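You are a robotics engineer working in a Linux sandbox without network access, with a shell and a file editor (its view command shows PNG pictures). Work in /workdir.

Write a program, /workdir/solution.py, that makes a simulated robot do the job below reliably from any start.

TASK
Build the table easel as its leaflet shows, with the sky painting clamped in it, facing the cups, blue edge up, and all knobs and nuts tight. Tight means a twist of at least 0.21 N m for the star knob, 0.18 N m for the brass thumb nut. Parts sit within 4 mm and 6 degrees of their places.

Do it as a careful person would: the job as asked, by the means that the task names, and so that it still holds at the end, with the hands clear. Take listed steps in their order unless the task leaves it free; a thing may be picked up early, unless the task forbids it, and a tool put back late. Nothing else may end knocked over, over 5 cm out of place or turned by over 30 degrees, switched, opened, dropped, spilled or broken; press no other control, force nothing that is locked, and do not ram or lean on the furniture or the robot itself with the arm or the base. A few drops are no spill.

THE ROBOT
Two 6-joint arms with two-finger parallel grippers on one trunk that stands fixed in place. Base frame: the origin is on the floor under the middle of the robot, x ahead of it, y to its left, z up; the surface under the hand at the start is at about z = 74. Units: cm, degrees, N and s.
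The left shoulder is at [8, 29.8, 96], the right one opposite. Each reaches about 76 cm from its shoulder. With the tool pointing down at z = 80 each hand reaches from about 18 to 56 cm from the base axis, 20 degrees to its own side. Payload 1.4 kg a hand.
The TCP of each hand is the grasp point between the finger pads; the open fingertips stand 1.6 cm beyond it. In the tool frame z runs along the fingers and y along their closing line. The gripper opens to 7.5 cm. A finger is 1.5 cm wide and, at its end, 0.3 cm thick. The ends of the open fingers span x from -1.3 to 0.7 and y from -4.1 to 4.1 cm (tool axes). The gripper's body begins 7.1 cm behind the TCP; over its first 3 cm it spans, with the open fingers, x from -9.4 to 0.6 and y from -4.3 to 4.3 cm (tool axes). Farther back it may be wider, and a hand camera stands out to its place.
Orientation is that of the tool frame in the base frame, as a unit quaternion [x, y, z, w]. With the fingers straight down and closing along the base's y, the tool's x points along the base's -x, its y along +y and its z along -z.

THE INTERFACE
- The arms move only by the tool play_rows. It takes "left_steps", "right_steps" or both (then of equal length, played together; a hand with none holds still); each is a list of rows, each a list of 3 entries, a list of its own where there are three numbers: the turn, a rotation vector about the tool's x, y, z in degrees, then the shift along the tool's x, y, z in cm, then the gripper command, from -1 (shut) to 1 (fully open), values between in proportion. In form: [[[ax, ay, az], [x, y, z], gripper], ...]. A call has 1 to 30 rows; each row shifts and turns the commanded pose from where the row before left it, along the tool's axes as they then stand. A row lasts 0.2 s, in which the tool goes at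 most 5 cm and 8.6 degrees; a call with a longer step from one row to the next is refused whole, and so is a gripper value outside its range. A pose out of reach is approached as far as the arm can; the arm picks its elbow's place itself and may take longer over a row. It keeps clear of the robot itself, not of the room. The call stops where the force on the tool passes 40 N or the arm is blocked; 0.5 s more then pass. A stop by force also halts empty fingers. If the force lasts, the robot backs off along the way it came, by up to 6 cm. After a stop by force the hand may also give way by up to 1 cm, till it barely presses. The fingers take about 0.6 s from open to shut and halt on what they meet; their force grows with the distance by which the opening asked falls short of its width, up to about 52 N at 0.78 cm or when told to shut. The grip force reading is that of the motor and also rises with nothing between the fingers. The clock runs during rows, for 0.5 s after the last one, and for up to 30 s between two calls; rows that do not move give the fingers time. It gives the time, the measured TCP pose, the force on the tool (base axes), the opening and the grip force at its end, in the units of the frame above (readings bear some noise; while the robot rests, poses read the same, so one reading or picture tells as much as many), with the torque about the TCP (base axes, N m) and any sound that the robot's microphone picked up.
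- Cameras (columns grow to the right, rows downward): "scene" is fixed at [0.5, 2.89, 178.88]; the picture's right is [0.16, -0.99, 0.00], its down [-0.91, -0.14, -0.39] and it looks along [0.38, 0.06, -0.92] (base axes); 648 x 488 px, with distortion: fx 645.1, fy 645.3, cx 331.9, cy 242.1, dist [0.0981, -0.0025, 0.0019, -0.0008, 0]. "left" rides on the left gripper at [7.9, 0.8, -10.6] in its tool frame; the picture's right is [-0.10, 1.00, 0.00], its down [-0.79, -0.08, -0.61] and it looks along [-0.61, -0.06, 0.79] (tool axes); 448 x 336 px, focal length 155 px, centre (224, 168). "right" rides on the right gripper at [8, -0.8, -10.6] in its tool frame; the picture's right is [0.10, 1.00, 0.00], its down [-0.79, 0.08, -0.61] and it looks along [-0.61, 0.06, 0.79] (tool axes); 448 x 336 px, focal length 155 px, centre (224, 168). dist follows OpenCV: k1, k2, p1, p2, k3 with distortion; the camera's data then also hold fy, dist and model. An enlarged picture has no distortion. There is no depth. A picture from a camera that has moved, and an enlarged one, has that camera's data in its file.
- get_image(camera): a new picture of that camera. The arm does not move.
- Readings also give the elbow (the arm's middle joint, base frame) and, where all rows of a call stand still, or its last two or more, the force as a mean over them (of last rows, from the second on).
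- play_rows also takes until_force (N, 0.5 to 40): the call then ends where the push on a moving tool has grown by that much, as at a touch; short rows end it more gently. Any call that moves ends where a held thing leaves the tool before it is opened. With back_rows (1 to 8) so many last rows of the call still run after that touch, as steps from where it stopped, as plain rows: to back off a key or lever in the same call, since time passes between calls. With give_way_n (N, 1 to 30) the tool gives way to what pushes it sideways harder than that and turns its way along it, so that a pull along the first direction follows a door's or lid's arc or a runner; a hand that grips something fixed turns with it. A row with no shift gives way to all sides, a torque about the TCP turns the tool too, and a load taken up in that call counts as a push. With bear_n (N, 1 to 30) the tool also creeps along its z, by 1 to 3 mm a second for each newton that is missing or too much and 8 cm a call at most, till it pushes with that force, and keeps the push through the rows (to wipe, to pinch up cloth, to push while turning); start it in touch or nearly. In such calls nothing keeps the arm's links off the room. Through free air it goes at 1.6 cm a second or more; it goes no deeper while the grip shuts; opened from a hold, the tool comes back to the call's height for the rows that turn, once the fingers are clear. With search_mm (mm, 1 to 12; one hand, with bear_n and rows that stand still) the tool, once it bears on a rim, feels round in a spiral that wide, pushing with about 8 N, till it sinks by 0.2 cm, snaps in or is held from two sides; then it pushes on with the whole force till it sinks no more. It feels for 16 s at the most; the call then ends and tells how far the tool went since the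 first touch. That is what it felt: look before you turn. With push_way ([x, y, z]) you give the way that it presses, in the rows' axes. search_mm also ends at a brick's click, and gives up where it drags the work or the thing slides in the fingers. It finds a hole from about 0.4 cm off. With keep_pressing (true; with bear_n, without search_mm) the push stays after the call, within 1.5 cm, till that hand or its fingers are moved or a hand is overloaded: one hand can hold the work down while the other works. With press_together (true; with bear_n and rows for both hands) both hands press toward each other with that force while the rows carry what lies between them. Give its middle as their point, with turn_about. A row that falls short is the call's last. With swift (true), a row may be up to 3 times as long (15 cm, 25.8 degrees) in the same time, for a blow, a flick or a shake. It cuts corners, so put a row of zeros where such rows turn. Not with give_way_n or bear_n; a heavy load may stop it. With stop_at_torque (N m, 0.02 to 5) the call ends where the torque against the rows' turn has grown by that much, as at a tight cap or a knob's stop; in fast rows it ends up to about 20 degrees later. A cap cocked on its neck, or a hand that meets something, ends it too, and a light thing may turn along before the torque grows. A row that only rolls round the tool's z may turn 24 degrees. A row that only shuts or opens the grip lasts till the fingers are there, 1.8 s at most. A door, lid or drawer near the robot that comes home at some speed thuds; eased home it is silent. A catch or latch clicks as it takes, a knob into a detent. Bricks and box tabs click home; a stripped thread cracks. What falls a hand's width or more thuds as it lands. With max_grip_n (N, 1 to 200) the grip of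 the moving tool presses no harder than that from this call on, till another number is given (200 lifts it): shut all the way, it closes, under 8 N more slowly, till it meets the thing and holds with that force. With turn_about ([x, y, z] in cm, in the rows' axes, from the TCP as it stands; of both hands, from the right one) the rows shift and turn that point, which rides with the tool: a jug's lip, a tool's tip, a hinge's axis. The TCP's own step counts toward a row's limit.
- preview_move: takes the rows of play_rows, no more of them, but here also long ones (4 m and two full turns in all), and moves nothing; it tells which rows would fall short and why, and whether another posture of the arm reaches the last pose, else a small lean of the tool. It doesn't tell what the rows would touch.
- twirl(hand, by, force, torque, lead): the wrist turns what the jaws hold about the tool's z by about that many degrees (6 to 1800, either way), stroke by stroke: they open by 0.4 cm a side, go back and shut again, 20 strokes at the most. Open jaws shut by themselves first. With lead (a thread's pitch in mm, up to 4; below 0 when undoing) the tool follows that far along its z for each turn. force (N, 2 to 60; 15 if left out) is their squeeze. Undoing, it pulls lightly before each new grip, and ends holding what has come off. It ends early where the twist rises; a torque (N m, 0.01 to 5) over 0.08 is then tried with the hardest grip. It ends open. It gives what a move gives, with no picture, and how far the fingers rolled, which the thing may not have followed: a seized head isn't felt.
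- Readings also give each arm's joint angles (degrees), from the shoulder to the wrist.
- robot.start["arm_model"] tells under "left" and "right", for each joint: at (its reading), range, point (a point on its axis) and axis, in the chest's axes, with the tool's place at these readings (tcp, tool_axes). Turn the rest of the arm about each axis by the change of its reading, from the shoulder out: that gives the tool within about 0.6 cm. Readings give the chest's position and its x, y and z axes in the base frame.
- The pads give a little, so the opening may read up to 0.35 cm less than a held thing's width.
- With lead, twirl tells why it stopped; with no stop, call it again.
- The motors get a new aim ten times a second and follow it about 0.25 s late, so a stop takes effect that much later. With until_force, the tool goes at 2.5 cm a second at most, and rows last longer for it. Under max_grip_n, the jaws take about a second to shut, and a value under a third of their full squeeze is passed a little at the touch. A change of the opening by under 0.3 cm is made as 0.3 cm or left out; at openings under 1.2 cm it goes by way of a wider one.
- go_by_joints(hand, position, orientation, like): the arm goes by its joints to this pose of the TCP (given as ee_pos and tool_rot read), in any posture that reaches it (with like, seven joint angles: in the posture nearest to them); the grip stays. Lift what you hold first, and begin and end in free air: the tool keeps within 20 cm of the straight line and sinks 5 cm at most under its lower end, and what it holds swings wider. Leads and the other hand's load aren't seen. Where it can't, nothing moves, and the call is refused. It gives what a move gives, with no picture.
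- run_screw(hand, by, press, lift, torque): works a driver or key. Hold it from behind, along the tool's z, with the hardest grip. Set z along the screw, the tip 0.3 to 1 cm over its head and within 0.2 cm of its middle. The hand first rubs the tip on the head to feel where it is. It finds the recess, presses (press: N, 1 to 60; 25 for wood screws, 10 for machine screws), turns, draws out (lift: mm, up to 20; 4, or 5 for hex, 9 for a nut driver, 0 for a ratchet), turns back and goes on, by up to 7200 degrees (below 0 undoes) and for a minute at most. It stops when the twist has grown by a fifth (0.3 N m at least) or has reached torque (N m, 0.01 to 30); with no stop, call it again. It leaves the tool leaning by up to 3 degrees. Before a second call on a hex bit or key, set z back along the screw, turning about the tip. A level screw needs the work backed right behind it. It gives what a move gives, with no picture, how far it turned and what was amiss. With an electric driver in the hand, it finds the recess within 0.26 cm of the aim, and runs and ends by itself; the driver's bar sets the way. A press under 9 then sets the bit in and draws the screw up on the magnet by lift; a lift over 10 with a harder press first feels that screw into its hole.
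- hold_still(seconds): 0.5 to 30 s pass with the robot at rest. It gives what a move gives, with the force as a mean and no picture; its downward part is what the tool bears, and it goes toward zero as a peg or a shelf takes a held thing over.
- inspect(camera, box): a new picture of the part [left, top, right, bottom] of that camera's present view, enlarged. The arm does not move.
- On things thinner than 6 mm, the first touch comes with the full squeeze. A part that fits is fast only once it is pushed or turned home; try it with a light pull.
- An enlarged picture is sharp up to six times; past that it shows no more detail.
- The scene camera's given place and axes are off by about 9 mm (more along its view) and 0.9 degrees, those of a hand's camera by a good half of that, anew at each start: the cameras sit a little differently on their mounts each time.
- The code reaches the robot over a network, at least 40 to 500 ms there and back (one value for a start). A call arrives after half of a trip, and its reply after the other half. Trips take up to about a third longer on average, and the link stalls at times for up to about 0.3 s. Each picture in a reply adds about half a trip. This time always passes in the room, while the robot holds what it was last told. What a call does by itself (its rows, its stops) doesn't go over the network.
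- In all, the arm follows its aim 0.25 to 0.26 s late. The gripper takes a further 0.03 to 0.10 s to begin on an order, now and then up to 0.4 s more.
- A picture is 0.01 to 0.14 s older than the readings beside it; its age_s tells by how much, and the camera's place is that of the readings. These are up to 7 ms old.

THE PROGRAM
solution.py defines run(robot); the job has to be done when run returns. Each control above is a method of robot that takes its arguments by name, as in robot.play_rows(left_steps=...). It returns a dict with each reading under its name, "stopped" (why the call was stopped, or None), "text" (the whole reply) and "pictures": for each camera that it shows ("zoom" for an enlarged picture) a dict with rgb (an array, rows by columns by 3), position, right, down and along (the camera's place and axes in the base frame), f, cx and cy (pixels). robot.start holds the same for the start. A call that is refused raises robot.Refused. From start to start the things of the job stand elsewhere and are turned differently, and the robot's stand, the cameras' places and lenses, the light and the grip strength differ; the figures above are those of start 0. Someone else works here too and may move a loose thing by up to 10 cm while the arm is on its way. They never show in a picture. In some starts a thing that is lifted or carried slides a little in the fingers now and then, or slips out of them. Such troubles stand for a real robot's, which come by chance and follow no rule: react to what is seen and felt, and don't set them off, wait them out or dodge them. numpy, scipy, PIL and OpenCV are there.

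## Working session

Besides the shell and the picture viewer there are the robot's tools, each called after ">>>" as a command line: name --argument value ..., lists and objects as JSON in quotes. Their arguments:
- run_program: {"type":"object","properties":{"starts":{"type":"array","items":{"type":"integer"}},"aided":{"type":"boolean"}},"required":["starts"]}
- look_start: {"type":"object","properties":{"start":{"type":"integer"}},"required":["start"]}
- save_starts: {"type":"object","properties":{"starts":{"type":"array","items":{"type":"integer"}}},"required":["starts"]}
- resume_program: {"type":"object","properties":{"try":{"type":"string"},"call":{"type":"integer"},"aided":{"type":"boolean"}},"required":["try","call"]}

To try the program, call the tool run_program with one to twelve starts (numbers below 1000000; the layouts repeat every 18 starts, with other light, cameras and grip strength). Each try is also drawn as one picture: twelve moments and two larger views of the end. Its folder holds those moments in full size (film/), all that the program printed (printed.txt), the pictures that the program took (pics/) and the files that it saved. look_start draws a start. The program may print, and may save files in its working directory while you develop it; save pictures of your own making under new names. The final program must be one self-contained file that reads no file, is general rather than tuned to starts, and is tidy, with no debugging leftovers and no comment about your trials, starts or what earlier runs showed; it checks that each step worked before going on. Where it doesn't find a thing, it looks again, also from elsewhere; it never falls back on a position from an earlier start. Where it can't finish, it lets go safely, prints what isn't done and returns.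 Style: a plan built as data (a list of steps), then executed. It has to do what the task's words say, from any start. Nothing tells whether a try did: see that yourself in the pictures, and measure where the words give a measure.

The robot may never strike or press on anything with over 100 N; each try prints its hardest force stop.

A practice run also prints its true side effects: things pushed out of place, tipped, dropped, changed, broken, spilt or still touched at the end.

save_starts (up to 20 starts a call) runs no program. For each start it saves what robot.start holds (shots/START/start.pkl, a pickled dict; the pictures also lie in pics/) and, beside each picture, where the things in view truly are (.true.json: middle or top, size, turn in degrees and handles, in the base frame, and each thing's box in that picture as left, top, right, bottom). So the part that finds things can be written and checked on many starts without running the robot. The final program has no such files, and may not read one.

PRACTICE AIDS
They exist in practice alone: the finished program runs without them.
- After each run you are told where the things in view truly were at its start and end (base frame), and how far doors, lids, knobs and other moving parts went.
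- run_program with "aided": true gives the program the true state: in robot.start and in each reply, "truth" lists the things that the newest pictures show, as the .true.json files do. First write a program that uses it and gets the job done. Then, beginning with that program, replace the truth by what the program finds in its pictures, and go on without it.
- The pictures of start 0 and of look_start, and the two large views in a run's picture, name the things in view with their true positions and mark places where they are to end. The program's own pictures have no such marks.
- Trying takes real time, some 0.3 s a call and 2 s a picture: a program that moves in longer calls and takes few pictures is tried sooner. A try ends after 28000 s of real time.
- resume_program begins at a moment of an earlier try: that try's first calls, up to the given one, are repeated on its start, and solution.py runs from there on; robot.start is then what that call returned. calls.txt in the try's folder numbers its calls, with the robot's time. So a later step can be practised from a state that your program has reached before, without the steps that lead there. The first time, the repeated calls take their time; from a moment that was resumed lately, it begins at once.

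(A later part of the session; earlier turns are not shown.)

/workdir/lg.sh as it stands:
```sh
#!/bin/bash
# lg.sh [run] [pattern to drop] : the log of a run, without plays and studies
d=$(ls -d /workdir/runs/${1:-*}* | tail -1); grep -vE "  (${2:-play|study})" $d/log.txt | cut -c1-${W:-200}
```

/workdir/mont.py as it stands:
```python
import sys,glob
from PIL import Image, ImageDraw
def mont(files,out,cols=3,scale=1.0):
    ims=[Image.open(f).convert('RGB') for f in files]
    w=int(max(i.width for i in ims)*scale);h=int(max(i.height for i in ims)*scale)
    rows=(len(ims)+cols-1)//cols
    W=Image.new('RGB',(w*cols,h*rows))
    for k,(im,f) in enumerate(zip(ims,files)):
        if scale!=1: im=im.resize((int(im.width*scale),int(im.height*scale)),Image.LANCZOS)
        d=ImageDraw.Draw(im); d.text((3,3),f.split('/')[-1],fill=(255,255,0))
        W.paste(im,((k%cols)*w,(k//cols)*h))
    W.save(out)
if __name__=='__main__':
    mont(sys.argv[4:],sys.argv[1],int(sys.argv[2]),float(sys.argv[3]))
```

>>> run_program --starts '[57,72,61,65]' --aided true

```text
start 57: the program ran to its end; ended at 499 s after 189 calls; force stops 0; side effects: none; picture: runs/037_start57/film.png
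truly, at the start (base frame, cm): easel base middle [43.7, 15.0, 77.5], turned -90.0 degrees; foot beam middle [29.6, 14.6, 75.8], turned 91.0 degrees; easel upright middle [36.9, 31.7, 74.9], turned -95.0 degrees; ledge peg middle [58.3, 33.9, 76.4], turned 149.0 degrees; dipper cup middle [36.8, -21.5, 75.7], turned -90.0 degrees; easel upright middle [39.2, 37.0, 74.9], turned -88.0 degrees; ledge peg middle [59.3, 9.6, 76.4], turned 129.0 degrees; dipper cup middle [43.2, -25.8, 75.7], turned 169.0 degrees; canvas ledge middle [47.9, 44.6, 76.0], turned -5.0 degrees; sky painting middle [54.5, -11.1, 81.3], turned -95.0 degrees; top clamp middle [45.6, -8.3, 75.1], turned -93.0 degrees; head rail middle [27.2, -7.5, 74.6], turned -101.0 degrees; star knob middle [38.3, -12.4, 74.7], turned 127.0 degrees; brass thumb nut middle [34.6, -1.3, 74.7], turned 0.0 degrees; star knob middle [72.3, -5.6, 74.7], turned 130.0 degrees; brass thumb nut middle [72.3, 2.1, 74.7], turned -176.0 degrees
truly, at the end (base frame, cm): easel base middle [43.8, 15.0, 77.5], turned -90.0 degrees; foot beam middle [47.6, 15.1, 77.8], turned 90.0 degrees; easel upright middle [36.9, 31.7, 74.9], turned -95.0 degrees; ledge peg middle [58.3, 33.9, 76.4], turned 149.0 degrees; dipper cup middle [36.8, -21.5, 75.7], turned -90.0 degrees; easel upright middle [39.2, 37.0, 74.9], turned -88.0 degrees; ledge peg middle [59.3, 9.6, 76.4], turned 129.0 degrees; dipper cup middle [43.2, -25.8, 75.7], turned 169.0 degrees; canvas ledge middle [47.9, 44.6, 76.0], turned -5.0 degrees; sky painting middle [27.2, 12.0, 80.5], turned -105.0 degrees; top clamp middle [45.6, -8.3, 75.1], turned -93.0 degrees; head rail middle [27.4, -7.4, 74.6], turned -101.0 degrees; star knob middle [38.3, -12.4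, 74.7], turned 127.0 degrees; brass thumb nut middle [34.6, -1.3, 74.7], turned 0.0 degrees; star knob middle [71.1, -15.7, 74.7], turned 130.0 degrees; brass thumb nut middle [70.6, 2.0, 75.3], turned 86.0 degrees
Not done: ('gather',) no hand can get at the nut

start 72: the program ran to its end; ended at 72 s after 26 calls; force stops 0; side effects: none; picture: runs/037_start72/film.png
truly, at the start (base frame, cm): easel base middle [33.2, 14.8, 77.5], turned -94.0 degrees; foot beam middle [17.6, 14.1, 75.8], turned -91.0 degrees; easel upright middle [28.1, 32.2, 74.9], turned -88.0 degrees; ledge peg middle [22.4, 20.0, 76.4], turned 104.0 degrees; dipper cup middle [17.8, -2.4, 75.7], turned -95.0 degrees; easel upright middle [28.3, 37.6, 74.9], turned -85.0 degrees; ledge peg middle [22.4, 24.3, 76.4], turned -16.0 degrees; dipper cup middle [59.1, -2.0, 75.7], turned 117.0 degrees; canvas ledge middle [29.3, 48.8, 76.0], turned -168.0 degrees; sky painting middle [44.1, -16.2, 81.3], turned -86.0 degrees; top clamp middle [32.9, -9.6, 75.1], turned -87.0 degrees; head rail middle [23.8, -7.6, 74.6], turned 86.0 degrees; star knob middle [27.3, -26.1, 74.7], turned 91.0 degrees; brass thumb nut middle [46.3, 35.1, 74.7], turned 81.0 degrees; star knob middle [33.3, -25.3, 74.7], turned 0.0 degrees; brass thumb nut middle [49.8, 8.3, 74.7], turned -87.0 degrees
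truly, at the end (base frame, cm): easel base middle [33.2, 14.8, 77.5], turned -94.0 degrees; foot beam middle [17.6, 14.1, 75.8], turned -91.0 degrees; easel upright middle [28.1, 32.2, 74.9], turned -88.0 degrees; ledge peg middle [22.4, 20.0, 76.4], turned 104.0 degrees; dipper cup middle [17.8, -2.4, 75.7], turned -95.0 degrees; easel upright middle [28.3, 37.6, 74.9], turned -85.0 degrees; ledge peg middle [22.4, 24.3, 76.4], turned -16.0 degrees; dipper cup middle [59.1, -2.0, 75.7], turned 117.0 degrees; canvas ledge middle [29.3, 48.8, 76.0], turned -168.0 degrees; sky painting middle [44.1, -16.2, 81.3], turned -86.0 degrees; top clamp middle [32.9, -9.6, 75.1], turned -87.0 degrees; head rail middle [23.8, -7.6, 74.6], turned 86.0 degrees; star knob middle [27.3, -26.1, 74.7], turned 91.0 degrees; brass thumb nut middle [46.3, 35.1, 74.7], turned 81.0 degrees; star knob middle [33.3, -25.3, 74.7], turned 0.0 degrees; brass thumb nut middle [49.8, 8.3, 74.7], turned -87.0 degrees
Not done: ('mount', 'foot beam') no hand can bring the beam to its seat

start 61: the program ran to its end; ended at 161 s after 61 calls; force stops 0; side effects: none; picture: runs/037_start61/film.png
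truly, at the start (base frame, cm): easel base middle [30.4, 21.2, 77.5], turned -87.0 degrees; foot beam middle [17.4, 21.0, 75.8], turned -91.0 degrees; easel upright middle [32.1, 37.8, 74.9], turned -86.0 degrees; dipper cup middle [20.0, -16.2, 75.7], turned -152.0 degrees; easel upright middle [30.4, 42.9, 74.9], turned -89.0 degrees; ledge peg middle [50.9, 11.1, 76.4], turned 45.0 degrees; dipper cup middle [32.9, -20.3, 75.7], turned -25.0 degrees; canvas ledge middle [27.9, 51.8, 76.0], turned 18.0 degrees; sky painting middle [43.8, -5.5, 81.3], turned -91.0 degrees; top clamp middle [33.9, -2.5, 75.1], turned -86.0 degrees; head rail middle [17.8, -3.4, 74.6], turned -98.0 degrees; star knob middle [24.1, -0.8, 74.7], turned 79.0 degrees; brass thumb nut middle [50.6, 37.7, 74.7], turned 54.0 degrees; star knob middle [25.4, -9.0, 74.7], turned -179.0 degrees; peg block middle [46.5, 28.5, 74.9], turned -90.0 degrees; canvas holder middle [43.8, -5.5, 75.5], turned -91.0 degrees
truly, at the end (base frame, cm): easel base middle [30.4, 21.2, 77.5], turned -87.0 degrees; foot beam middle [17.5, 21.1, 75.8], turned -92.0 degrees; easel upright middle [32.1, 37.8, 74.9], turned -86.0 degrees; ledge peg middle [47.6, 7.1, 76.4], turned 139.0 degrees; dipper cup middle [20.0, -16.2, 75.7], turned -152.0 degrees; easel upright middle [30.4, 42.9, 74.9], turned -89.0 degrees; ledge peg middle [50.9, 11.1, 76.4], turned 45.0 degrees; dipper cup middle [32.9, -20.3, 75.7], turned -25.0 degrees; canvas ledge middle [27.9, 51.8, 76.0], turned 18.0 degrees; sky painting middle [43.8, -5.5, 81.3], turned -91.0 degrees; top clamp middle [33.9, -2.5, 75.1], turned -86.0 degrees; star knob middle [24.1, -0.8, 74.7], turned 79.0 degrees; brass thumb nut middle [50.6, 37.7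, 74.7], turned 54.0 degrees; star knob middle [25.4, -9.0, 74.7], turned -179.0 degrees; brass thumb nut middle [50.8, -6.7, 74.7], turned 33.0 degrees; canvas holder middle [43.8, -5.5, 75.5], turned -91.0 degrees
Not done: ('mount', 'foot beam') the left hand was stopped

start 65: the program ran to its end; ended at 150 s after 51 calls; force stops 0; side effects: none; picture: runs/037_start65/film.png
truly, at the start (base frame, cm): easel base middle [30.1, 7.1, 77.5], turned -88.0 degrees; foot beam middle [18.1, 13.3, 75.8], turned -88.0 degrees; easel upright middle [30.6, 28.0, 74.9], turned -90.0 degrees; ledge peg middle [44.3, 10.9, 76.4], turned 152.0 degrees; dipper cup middle [29.1, -30.4, 75.7], turned 78.0 degrees; easel upright middle [34.3, 35.2, 74.9], turned -90.0 degrees; ledge peg middle [53.9, 12.8, 76.4], turned -56.0 degrees; dipper cup middle [18.8, -25.9, 75.7], turned 119.0 degrees; canvas ledge middle [29.7, 43.3, 76.0], turned -167.0 degrees; sky painting middle [47.9, -16.6, 81.3], turned -75.0 degrees; top clamp middle [35.9, -17.3, 75.1], turned -81.0 degrees; head rail middle [18.4, -11.8, 74.6], turned -96.0 degrees; star knob middle [50.8, 2.1, 74.7], turned 147.0 degrees; brass thumb nut middle [54.0, 22.1, 74.7], turned 130.0 degrees; star knob middle [42.1, 4.4, 74.7], turned -112.0 degrees; brass thumb nut middle [23.9, -13.7, 74.7], turned -141.0 degrees
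truly, at the end (base frame, cm): easel base middle [30.1, 7.1, 77.5], turned -88.0 degrees; foot beam middle [18.1, 13.3, 75.8], turned -88.0 degrees; easel upright middle [30.6, 28.0, 74.9], turned -90.0 degrees; ledge peg middle [44.3, 10.9, 76.4], turned 152.0 degrees; easel upright middle [34.3, 35.2, 74.9], turned -90.0 degrees; ledge peg middle [53.9, 12.8, 76.4], turned -56.0 degrees; dipper cup middle [18.8, -25.9, 75.7], turned 119.0 degrees; canvas ledge middle [29.7, 43.3, 76.0], turned -167.0 degrees; sky painting middle [47.9, -16.6, 81.3], turned -75.0 degrees; top clamp middle [35.9, -17.3, 75.1], turned -81.0 degrees; head rail middle [18.4, -11.8, 74.6], turned -96.0 degrees; star knob middle [50.8, 2.1, 74.7], turned 147.0 degrees; brass thumb nut middle [54.0, 22.1, 74.7], turned 130.0 degrees; star knob middle [42.1, 4.4, 74.7], turned -112.0 degrees; brass thumb nut middle [23.9, -13.7, 74.7], turned -141.0 degrees; peg block middle [46.5, 18.5, 74.9], turned -90.0 degrees
Not done: ('mount', 'foot beam') the left hand was stopped
```

```bash
cd /workdir && W=190 ./lg.sh 037_start57 | grep -v "find \|again" | cut -c1-190 | head -50; W=230 ./lg.sh 037_start61 XX | sed -n '/STEP 1/,$p' | head -32
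```

```text
   0 #0 STEP 0 survey  cpu 0 real 0
  79 #28 STEP 1 mount foot beam cpu 47 real 143
  79 #28 choose beam 0.9 left 0
 124 #34 align [ 0.01 -0.03  0.05] [0.1 0.2 0.2]
 139 #40 lifted [-0.09  0.02  0.08] [0.1 0.3 0.1]
 144 #43 seen 6.86 [ 0.21 -0.15  6.86] [-0.6  0.1  0.1] [43.73 15.35 74.  ] [  0.    0.  -89.5]
 149 #46 seen 6.27 [-0.01 -0.11  6.27] [-0.5  0.   0.1] [43.73 15.35 74.  ] [  0.    0.  -89.5]
 149 #46 align [ 0.01 -0.09 -0.07] [ 0.5  0.  -0.1]
 154 #49 seen 5.31 [ 0.05 -0.07  5.31] [-0.2 -0.2  0.1] [43.74 15.34 74.  ] [  0.    0.  -89.5]
 154 #49 align [-0.04 -0.06  0.04] [ 0.2 -0.2 -0.1]
 158 #50 entry [0. 0.] 4.2 4.315274714535278 [-0.    0.05  4.32] [ 0.2  0.1 -0.1]
 158 #52 seen 4.4 [0.04 0.1  4.4 ] [0.3 0.  0.1] [43.75 15.36 74.  ] [  0.    0.  -89.6]
 163 #53 down 3.1 [ 0.01 -0.06  3.1 ] [0.  0.2 0.1]
 165 #54 down 1.8 [0.   0.1  1.86] [ 0.2  0.1 -0.1]
 168 #55 down 0.5 [0.1  0.08 0.74] [ 0.1  0.  -0.2]
 170 #56 down -0.2 [-0.07  0.04 -0.02] [ 0.1  0.3 -0.1]
 170 #58 seen 0.06 [-0.11  0.06  0.06] [0.2 0.4 0. ] [43.79 15.38 74.  ] [  0.    0.  -89.7]
 177 #62 seated foot beam [-0.11  0.03  0.08] [-0.5  0.4 -0. ] 0.8899082568807339 [([43.8, 15.0, 77.5], -90.0, 0), ([47.6, 15.1, 77.8], 90.0, 0)]
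 177 #62 STEP 2 rub knob cpu 51 real 228
 177 #62 shift painting right 8 [27. 12. 74.] [  -0.   -0. -105.]
 203 #70 align [0.07 0.13 0.14] [-0.2  0.1  0.2]
 218 #76 lifted [-0.15  0.08  0.05] [ 0.4  0.6 -0.1]
 231 #80 align [ 0.29  0.09 -0.21] [ 0.2  0.7 -0.1]
 235 #82 align [-0.2  -0.07 -0.07] [ 0.1 -0.2 -0.3]
 242 #86 touch knob right [71.7  -6.07 76.45] [ 84.6 110.3  53.8] [[-0.0, -0.0, -0.4], [-7.0, -0.6, -0.4]]
 255 #93 align [0.13 0.04 0.04] [0.1 0.1 0. ]
 275 #104 rubbed knob [72.4 -4.4 74. ] [0. 0. 0.] [([43.8, 15.0, 77.5], -90.0, 0), ([38.3, -12.4, 74.7], 127.0, 0), ([72.2, -5.0, 74.7], 128.0, 0)]
 275 #104 STEP 3 rub nut cpu 56 real 307
 275 #104 touch nut left [71.25  2.68 76.57] [85.5 85.5 18.1] [[-0.0, -0.0, -0.4], [-7.0, -0.6, -0.4]]
 307 #114 align [-0.02  0.31  0.11] [ 0.1 -0.  -0. ]
 402 #154 rubbed nut [70.56  2.44 74.  ] [ 0.  0. -0.] [([43.8, 15.0, 77.5], -90.0, 0), ([34.6, -1.3, 74.7], 0.0, 0), ([70.6, 2.0, 75.3], 86.0, 90)]
 402 #154 STEP 4 gather  cpu 73 real 397
 402 #154 sweep knob right 15 [67.7  -0.91 74.3 ] [ 0.  0. -5.] [ -1.  -11.5   0. ]
 424 #159 align [ 0.11 -0.   -0.03] [-0.   0.2 -0.3]
 438 #165 lifted [0.11 0.01 0.01] [ 0.  -0.2  0. ]
 452 #170 align [ 0.08 -0.1   0.01] [ 0.3  0.3 -0.4]
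 481 #178 align [-0.2  -0.05  0.01] [ 0.7 -1.1  0.1]
 495 #189 TROUBLE gather no hand can get at the nut
 495 #189 TROUBLE gather no hand can get at the nut
 495 #189 TROUBLE gather no hand can get at the nut
 495 #189 END cpu 88 real 476
  71 #28 STEP 1 mount foot beam cpu 74 real 167
  71 #28 choose beam 10.7 left 6
 102 #29   play l 1  [  5.82  59.39 107.19] F [0.2, 0.5, -0.4] M [-0.03, 0.03, 0.07] gap 7.49 
 107 #30   play l 23  [19.2  13.18 83.21] F [-1.2, 1.0, 1.1] M [0.03, 0.01, -0.02] gap 7.49 
 107 #31   study 78 base 0.79/240 clamp 0.91/11 upright 0.79/78 upright 0.89/172 rail 1.00/14 painting 0.96/25 cup 0.55/55 cup 0.77/35 knob 0.72/39 knob 0.89/27 beam 0.99/75 nut 0.21/29 robot 0.98/52 robot 1.00/54
 112 #32   play l 15  [18.35 13.17 80.24] F [0.4, -1.4, 0.3] M [0.0, 0.02, 0.05] gap 7.49 
 114 #33   play l 10  [18.6  12.95 80.46] F [0.3, -0.8, 0.4] M [-0.01, 0.03, -0.02] gap 7.49 
 114 #34   study 79 base 0.79/274 clamp 0.94/32 upright 0.50/18 upright 0.90/111 painting 0.89/19 cup 0.56/61 cup 0.87/15 knob 0.72/43 knob 0.74/19 nut 0.23/31 robot 1.00/28 robot 1.00/31
 114 #35   study 80 base 0.76/684 ledge 1.00/152 clamp 0.94/32 upright 0.96/288 upright 0.83/392 painting 0.89/19 cup 0.56/62 cup 0.82/17 knob 0.72/43 knob 0.68/19 peg 0.67/12 beam 0.99/130 nut 0.19/31 robot 1.00/28 robot 1.00/31
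 114 #35 align [ 0.1  -0.03 -0.14] [-0.1 -0.2  0.5]
 119 #36   play l 14  [17.99 13.36 79.43] F [7.0, -2.4, 13.2] M [0.52, -0.31, -0.24] gap 7.49 
 121 #37   play l 5  [18.59 13.   80.3 ] F [-0.8, 0.5, -2.5] M [0.02, -0.03, 0.01] gap 7.49 
 121 #37 TROUBLE mount the left hand was stopped
 121 #37 choose beam 11.9 left 4
 122 #38   play l 5  [19.28 12.87 82.49] F [-0.3, -0.1, -2.4] M [-0.02, -0.05, 0.06] gap 7.49 
 123 #39   play l 1  [19.29 12.87 82.5 ] F [0.7, -0.5, -0.6] M [-0.02, 0.01, 0.0] gap 7.49 
 125 #40   play l 7  [19.35 29.61 83.73] F [0.9, -0.2, 0.9] M [0.03, -0.01, -0.01] gap 7.49 
 125 #41   study 81 base 0.96/184 ledge 0.85/241 clamp 0.89/139 upright 1.00/67 upright 0.77/35 rail 0.96/28 painting 0.88/75 knob 0.76/41 beam 1.00/82 robot 0.98/53 robot 0.98/54
 129 #42   play l 15  [18.76 29.79 80.74] F [-0.4, -0.7, -0.7] M [0.0, 0.01, 0.01] gap 7.49 
 130 #43   play l 10  [17.98 29.92 80.66] F [-1.2, -0.5, 1.2] M [-0.04, -0.05, 0.04] gap 7.49 left hand out of reach, approached as far as the arm can: row 2 (row 2: the arm would meet the robot's body; short by 0.3 cm and 1.0 deg
 131 #44   play l 10  [17.98 29.91 80.61] F [0.0, -0.2, 0.5] M [-0.03, 0.01, -0.03] gap 7.49 left hand out of reach, approached as far as the arm can: row 2 (row 2: the arm would meet the robot's body; short by 0.5 cm and 1.0 degr
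 131 #45   study 82 base 0.86/211 ledge 0.95/211 clamp 0.89/125 upright 1.00/29 painting 0.77/43 knob 0.73/30 peg 1.00/9 robot 0.96/27 robot 1.00/28
 131 #46   study 83 base 0.83/303 ledge 0.97/362 clamp 0.91/200 upright 1.00/299 upright 0.88/283 rail 0.83/119 painting 0.77/43 knob 0.85/89 peg 0.62/13 beam 0.95/22 peg 1.00/9 robot 0.96/27 robot 0.97/39
 131 #46 align [0.46 0.09 0.17] [-0.1  0.8 -0.5]
 133 #47   play l 10  [17.92 29.93 80.56] F [-0.1, -0.8, 0.7] M [-0.04, -0.03, 0.02] gap 7.49 left hand out of reach, approached as far as the arm can: row 2 (row 2: the arm would meet the robot's body; short by 0.5 cm and 1.0 deg
 136 #48   play l 10  [18.72 29.84 80.72] F [1.2, -1.2, 0.0] M [0.01, -0.01, 0.02] gap 7.49 
 139 #49   play l 10  [18.56 29.76 80.61] F [-1.6, 0.4, 0.9] M [0.03, 0.05, -0.01] gap 7.49 
 142 #50   play l 14  [17.73 29.45 79.72] F [4.2, -1.2, 7.9] M [-0.28, -0.2, 0.12] gap 7.49 
 144 #51   play l 5  [18.62 29.73 80.51] F [-1.2, 0.4, -1.4] M [-0.04, -0.07, 0.02] gap 7.49 
 144 #51 TROUBLE mount the left hand was stopped
 144 #51 choose beam 13.0 left 6
 145 #52   play l 5  [19.51 29.61 82.76] F [0.6, -0.4, -2.4] M [0.03, -0.04, 0.01] gap 7.49 
```

View /workdir/runs/037_start61/film.png

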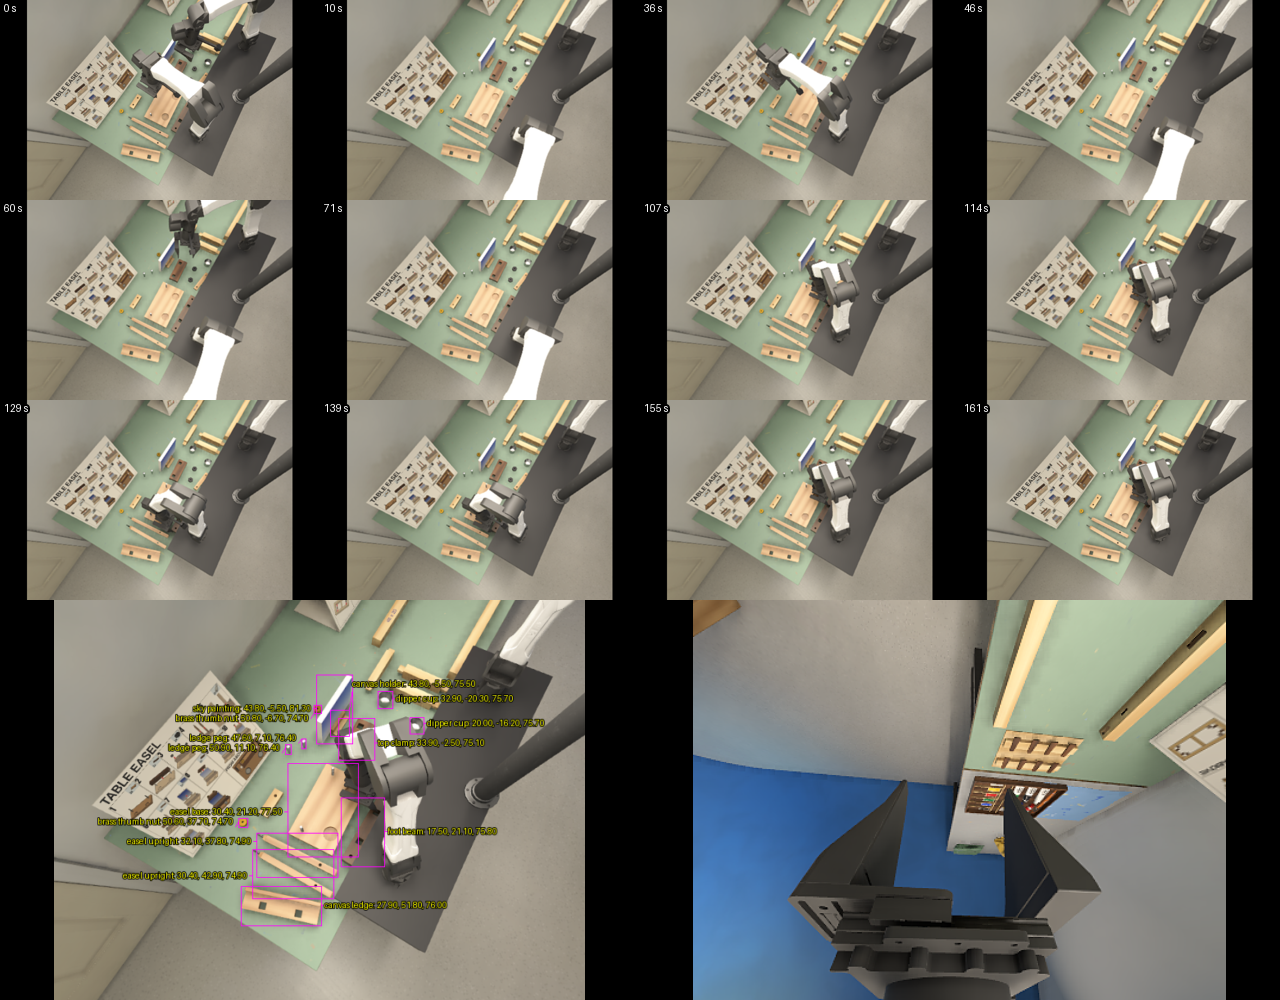

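```bash
cd /workdir && python mont.py tmp/a.png 3 1.2 runs/037_start61/v078.jpg runs/037_start61/v079.jpg runs/037_start61/v082.jpg && W=200 ./lg.sh 037_start65 XX | sed -n '/STEP 1/,$p' | grep -v study | head -30
```

```text
  65 #22 STEP 1 mount foot beam cpu 45 real 126
  65 #22 choose beam 8.7 left 4
  93 #23   play l 1  [  5.58  62.12 107.65] F [0.1, 0.1, -0.1] M [0.02, 0.0, -0.01] gap 7.49 
  98 #24   play l 21  [20.03 22.58 82.19] F [-1.6, -0.1, 2.0] M [-0.02, 0.03, 0.02] gap 7.49 
 102 #26   play l 15  [18.78 21.78 79.11] F [-1.5, 0.1, 1.1] M [0.0, 0.01, 0.0] gap 7.49 
 105 #27   play l 10  [18.48 21.58 79.23] F [-0.4, -0.9, 0.5] M [-0.01, -0.02, 0.01] gap 7.49 
 105 #29 align [-0.18  0.1   0.01] [-0.2 -0.1  0.1]
 109 #30   play l 10  [18.32 21.46 79.3 ] F [1.1, 0.0, -0.1] M [-0.01, 0.0, 0.0] gap 7.49 
 113 #31   play l 14  [17.53 20.81 78.41] F [2.6, 2.0, 10.5] M [-0.45, -0.11, 0.17] gap 7.49 
 115 #32   play l 5  [18.22 21.41 79.2 ] F [0.2, -1.3, -1.8] M [0.0, 0.0, 0.01] gap 7.49 
 115 #32 TROUBLE mount the left hand was stopped
 115 #32 choose beam 11.9 left 5
 117 #33   play l 5  [20.71 21.46 79.16] F [-2.1, 0.2, 0.2] M [0.01, -0.02, 0.03] gap 7.49 
 118 #34   play l 5  [20.64 21.48 81.49] F [-0.2, 0.4, -2.1] M [-0.05, -0.04, 0.0] gap 7.49 
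 119 #35   play l 1  [20.64 21.47 81.51] F [0.4, 0.6, -3.0] M [0.0, -0.02, -0.02] gap 7.49 
 121 #36   play l 4  [19.48 21.69 82.3 ] F [-0.7, 0.3, 0.7] M [0.08, -0.03, 0.01] gap 7.49 
 126 #38   play l 15  [18.51 21.56 79.21] F [1.2, -0.5, 1.1] M [0.0, 0.02, 0.02] gap 7.49 
 126 #39 align [-0.05  0.02 -0.08] [ 0.1 -0.4 -0.4]
 130 #40   play l 14  [17.29 21.53 78.36] F [4.6, 0.7, 7.3] M [-0.24, -0.05, 0.12] gap 7.49 
 131 #41   play l 5  [18.39 21.49 79.15] F [0.5, 0.8, -1.4] M [-0.01, -0.01, 0.01] gap 7.49 
 131 #41 TROUBLE mount the left hand was stopped
 131 #41 choose beam 11.9 left 4
 133 #42   play l 5  [19.39 21.53 81.29] F [0.9, 0.1, -3.0] M [-0.02, -0.03, 0.04] gap 7.49 
 134 #43   play l 1  [19.38 21.5  81.29] F [0.8, 0.7, -2.5] M [-0.03, -0.01, -0.01] gap 7.49 
 136 #44   play l 4  [19.19 21.64 82.55] F [2.8, -0.2, -0.2] M [-0.06, 0.04, 0.03] gap 7.49 
 140 #46   play l 15  [18.39 21.48 79.5 ] F [0.0, 0.2, 0.5] M [-0.03, -0.02, -0.01] gap 7.49 
 143 #47   play l 10  [18.17 21.51 79.27] F [0.3, 0.3, 1.5] M [0.0, 0.0, -0.01] gap 7.49 
 143 #49 align [0.01 0.06 0.04] [-0.4 -0.   0.1]
 148 #50   play l 14  [17.49 20.8  78.4 ] F [2.4, 1.7, 12.4] M [-0.39, -0.14, 0.14] gap 7.49 
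 150 #51   play l 5  [18.28 21.3  79.19] F [0.4, -0.4, -2.7] M [-0.06, -0.01, 0.04] gap 7.49 
```

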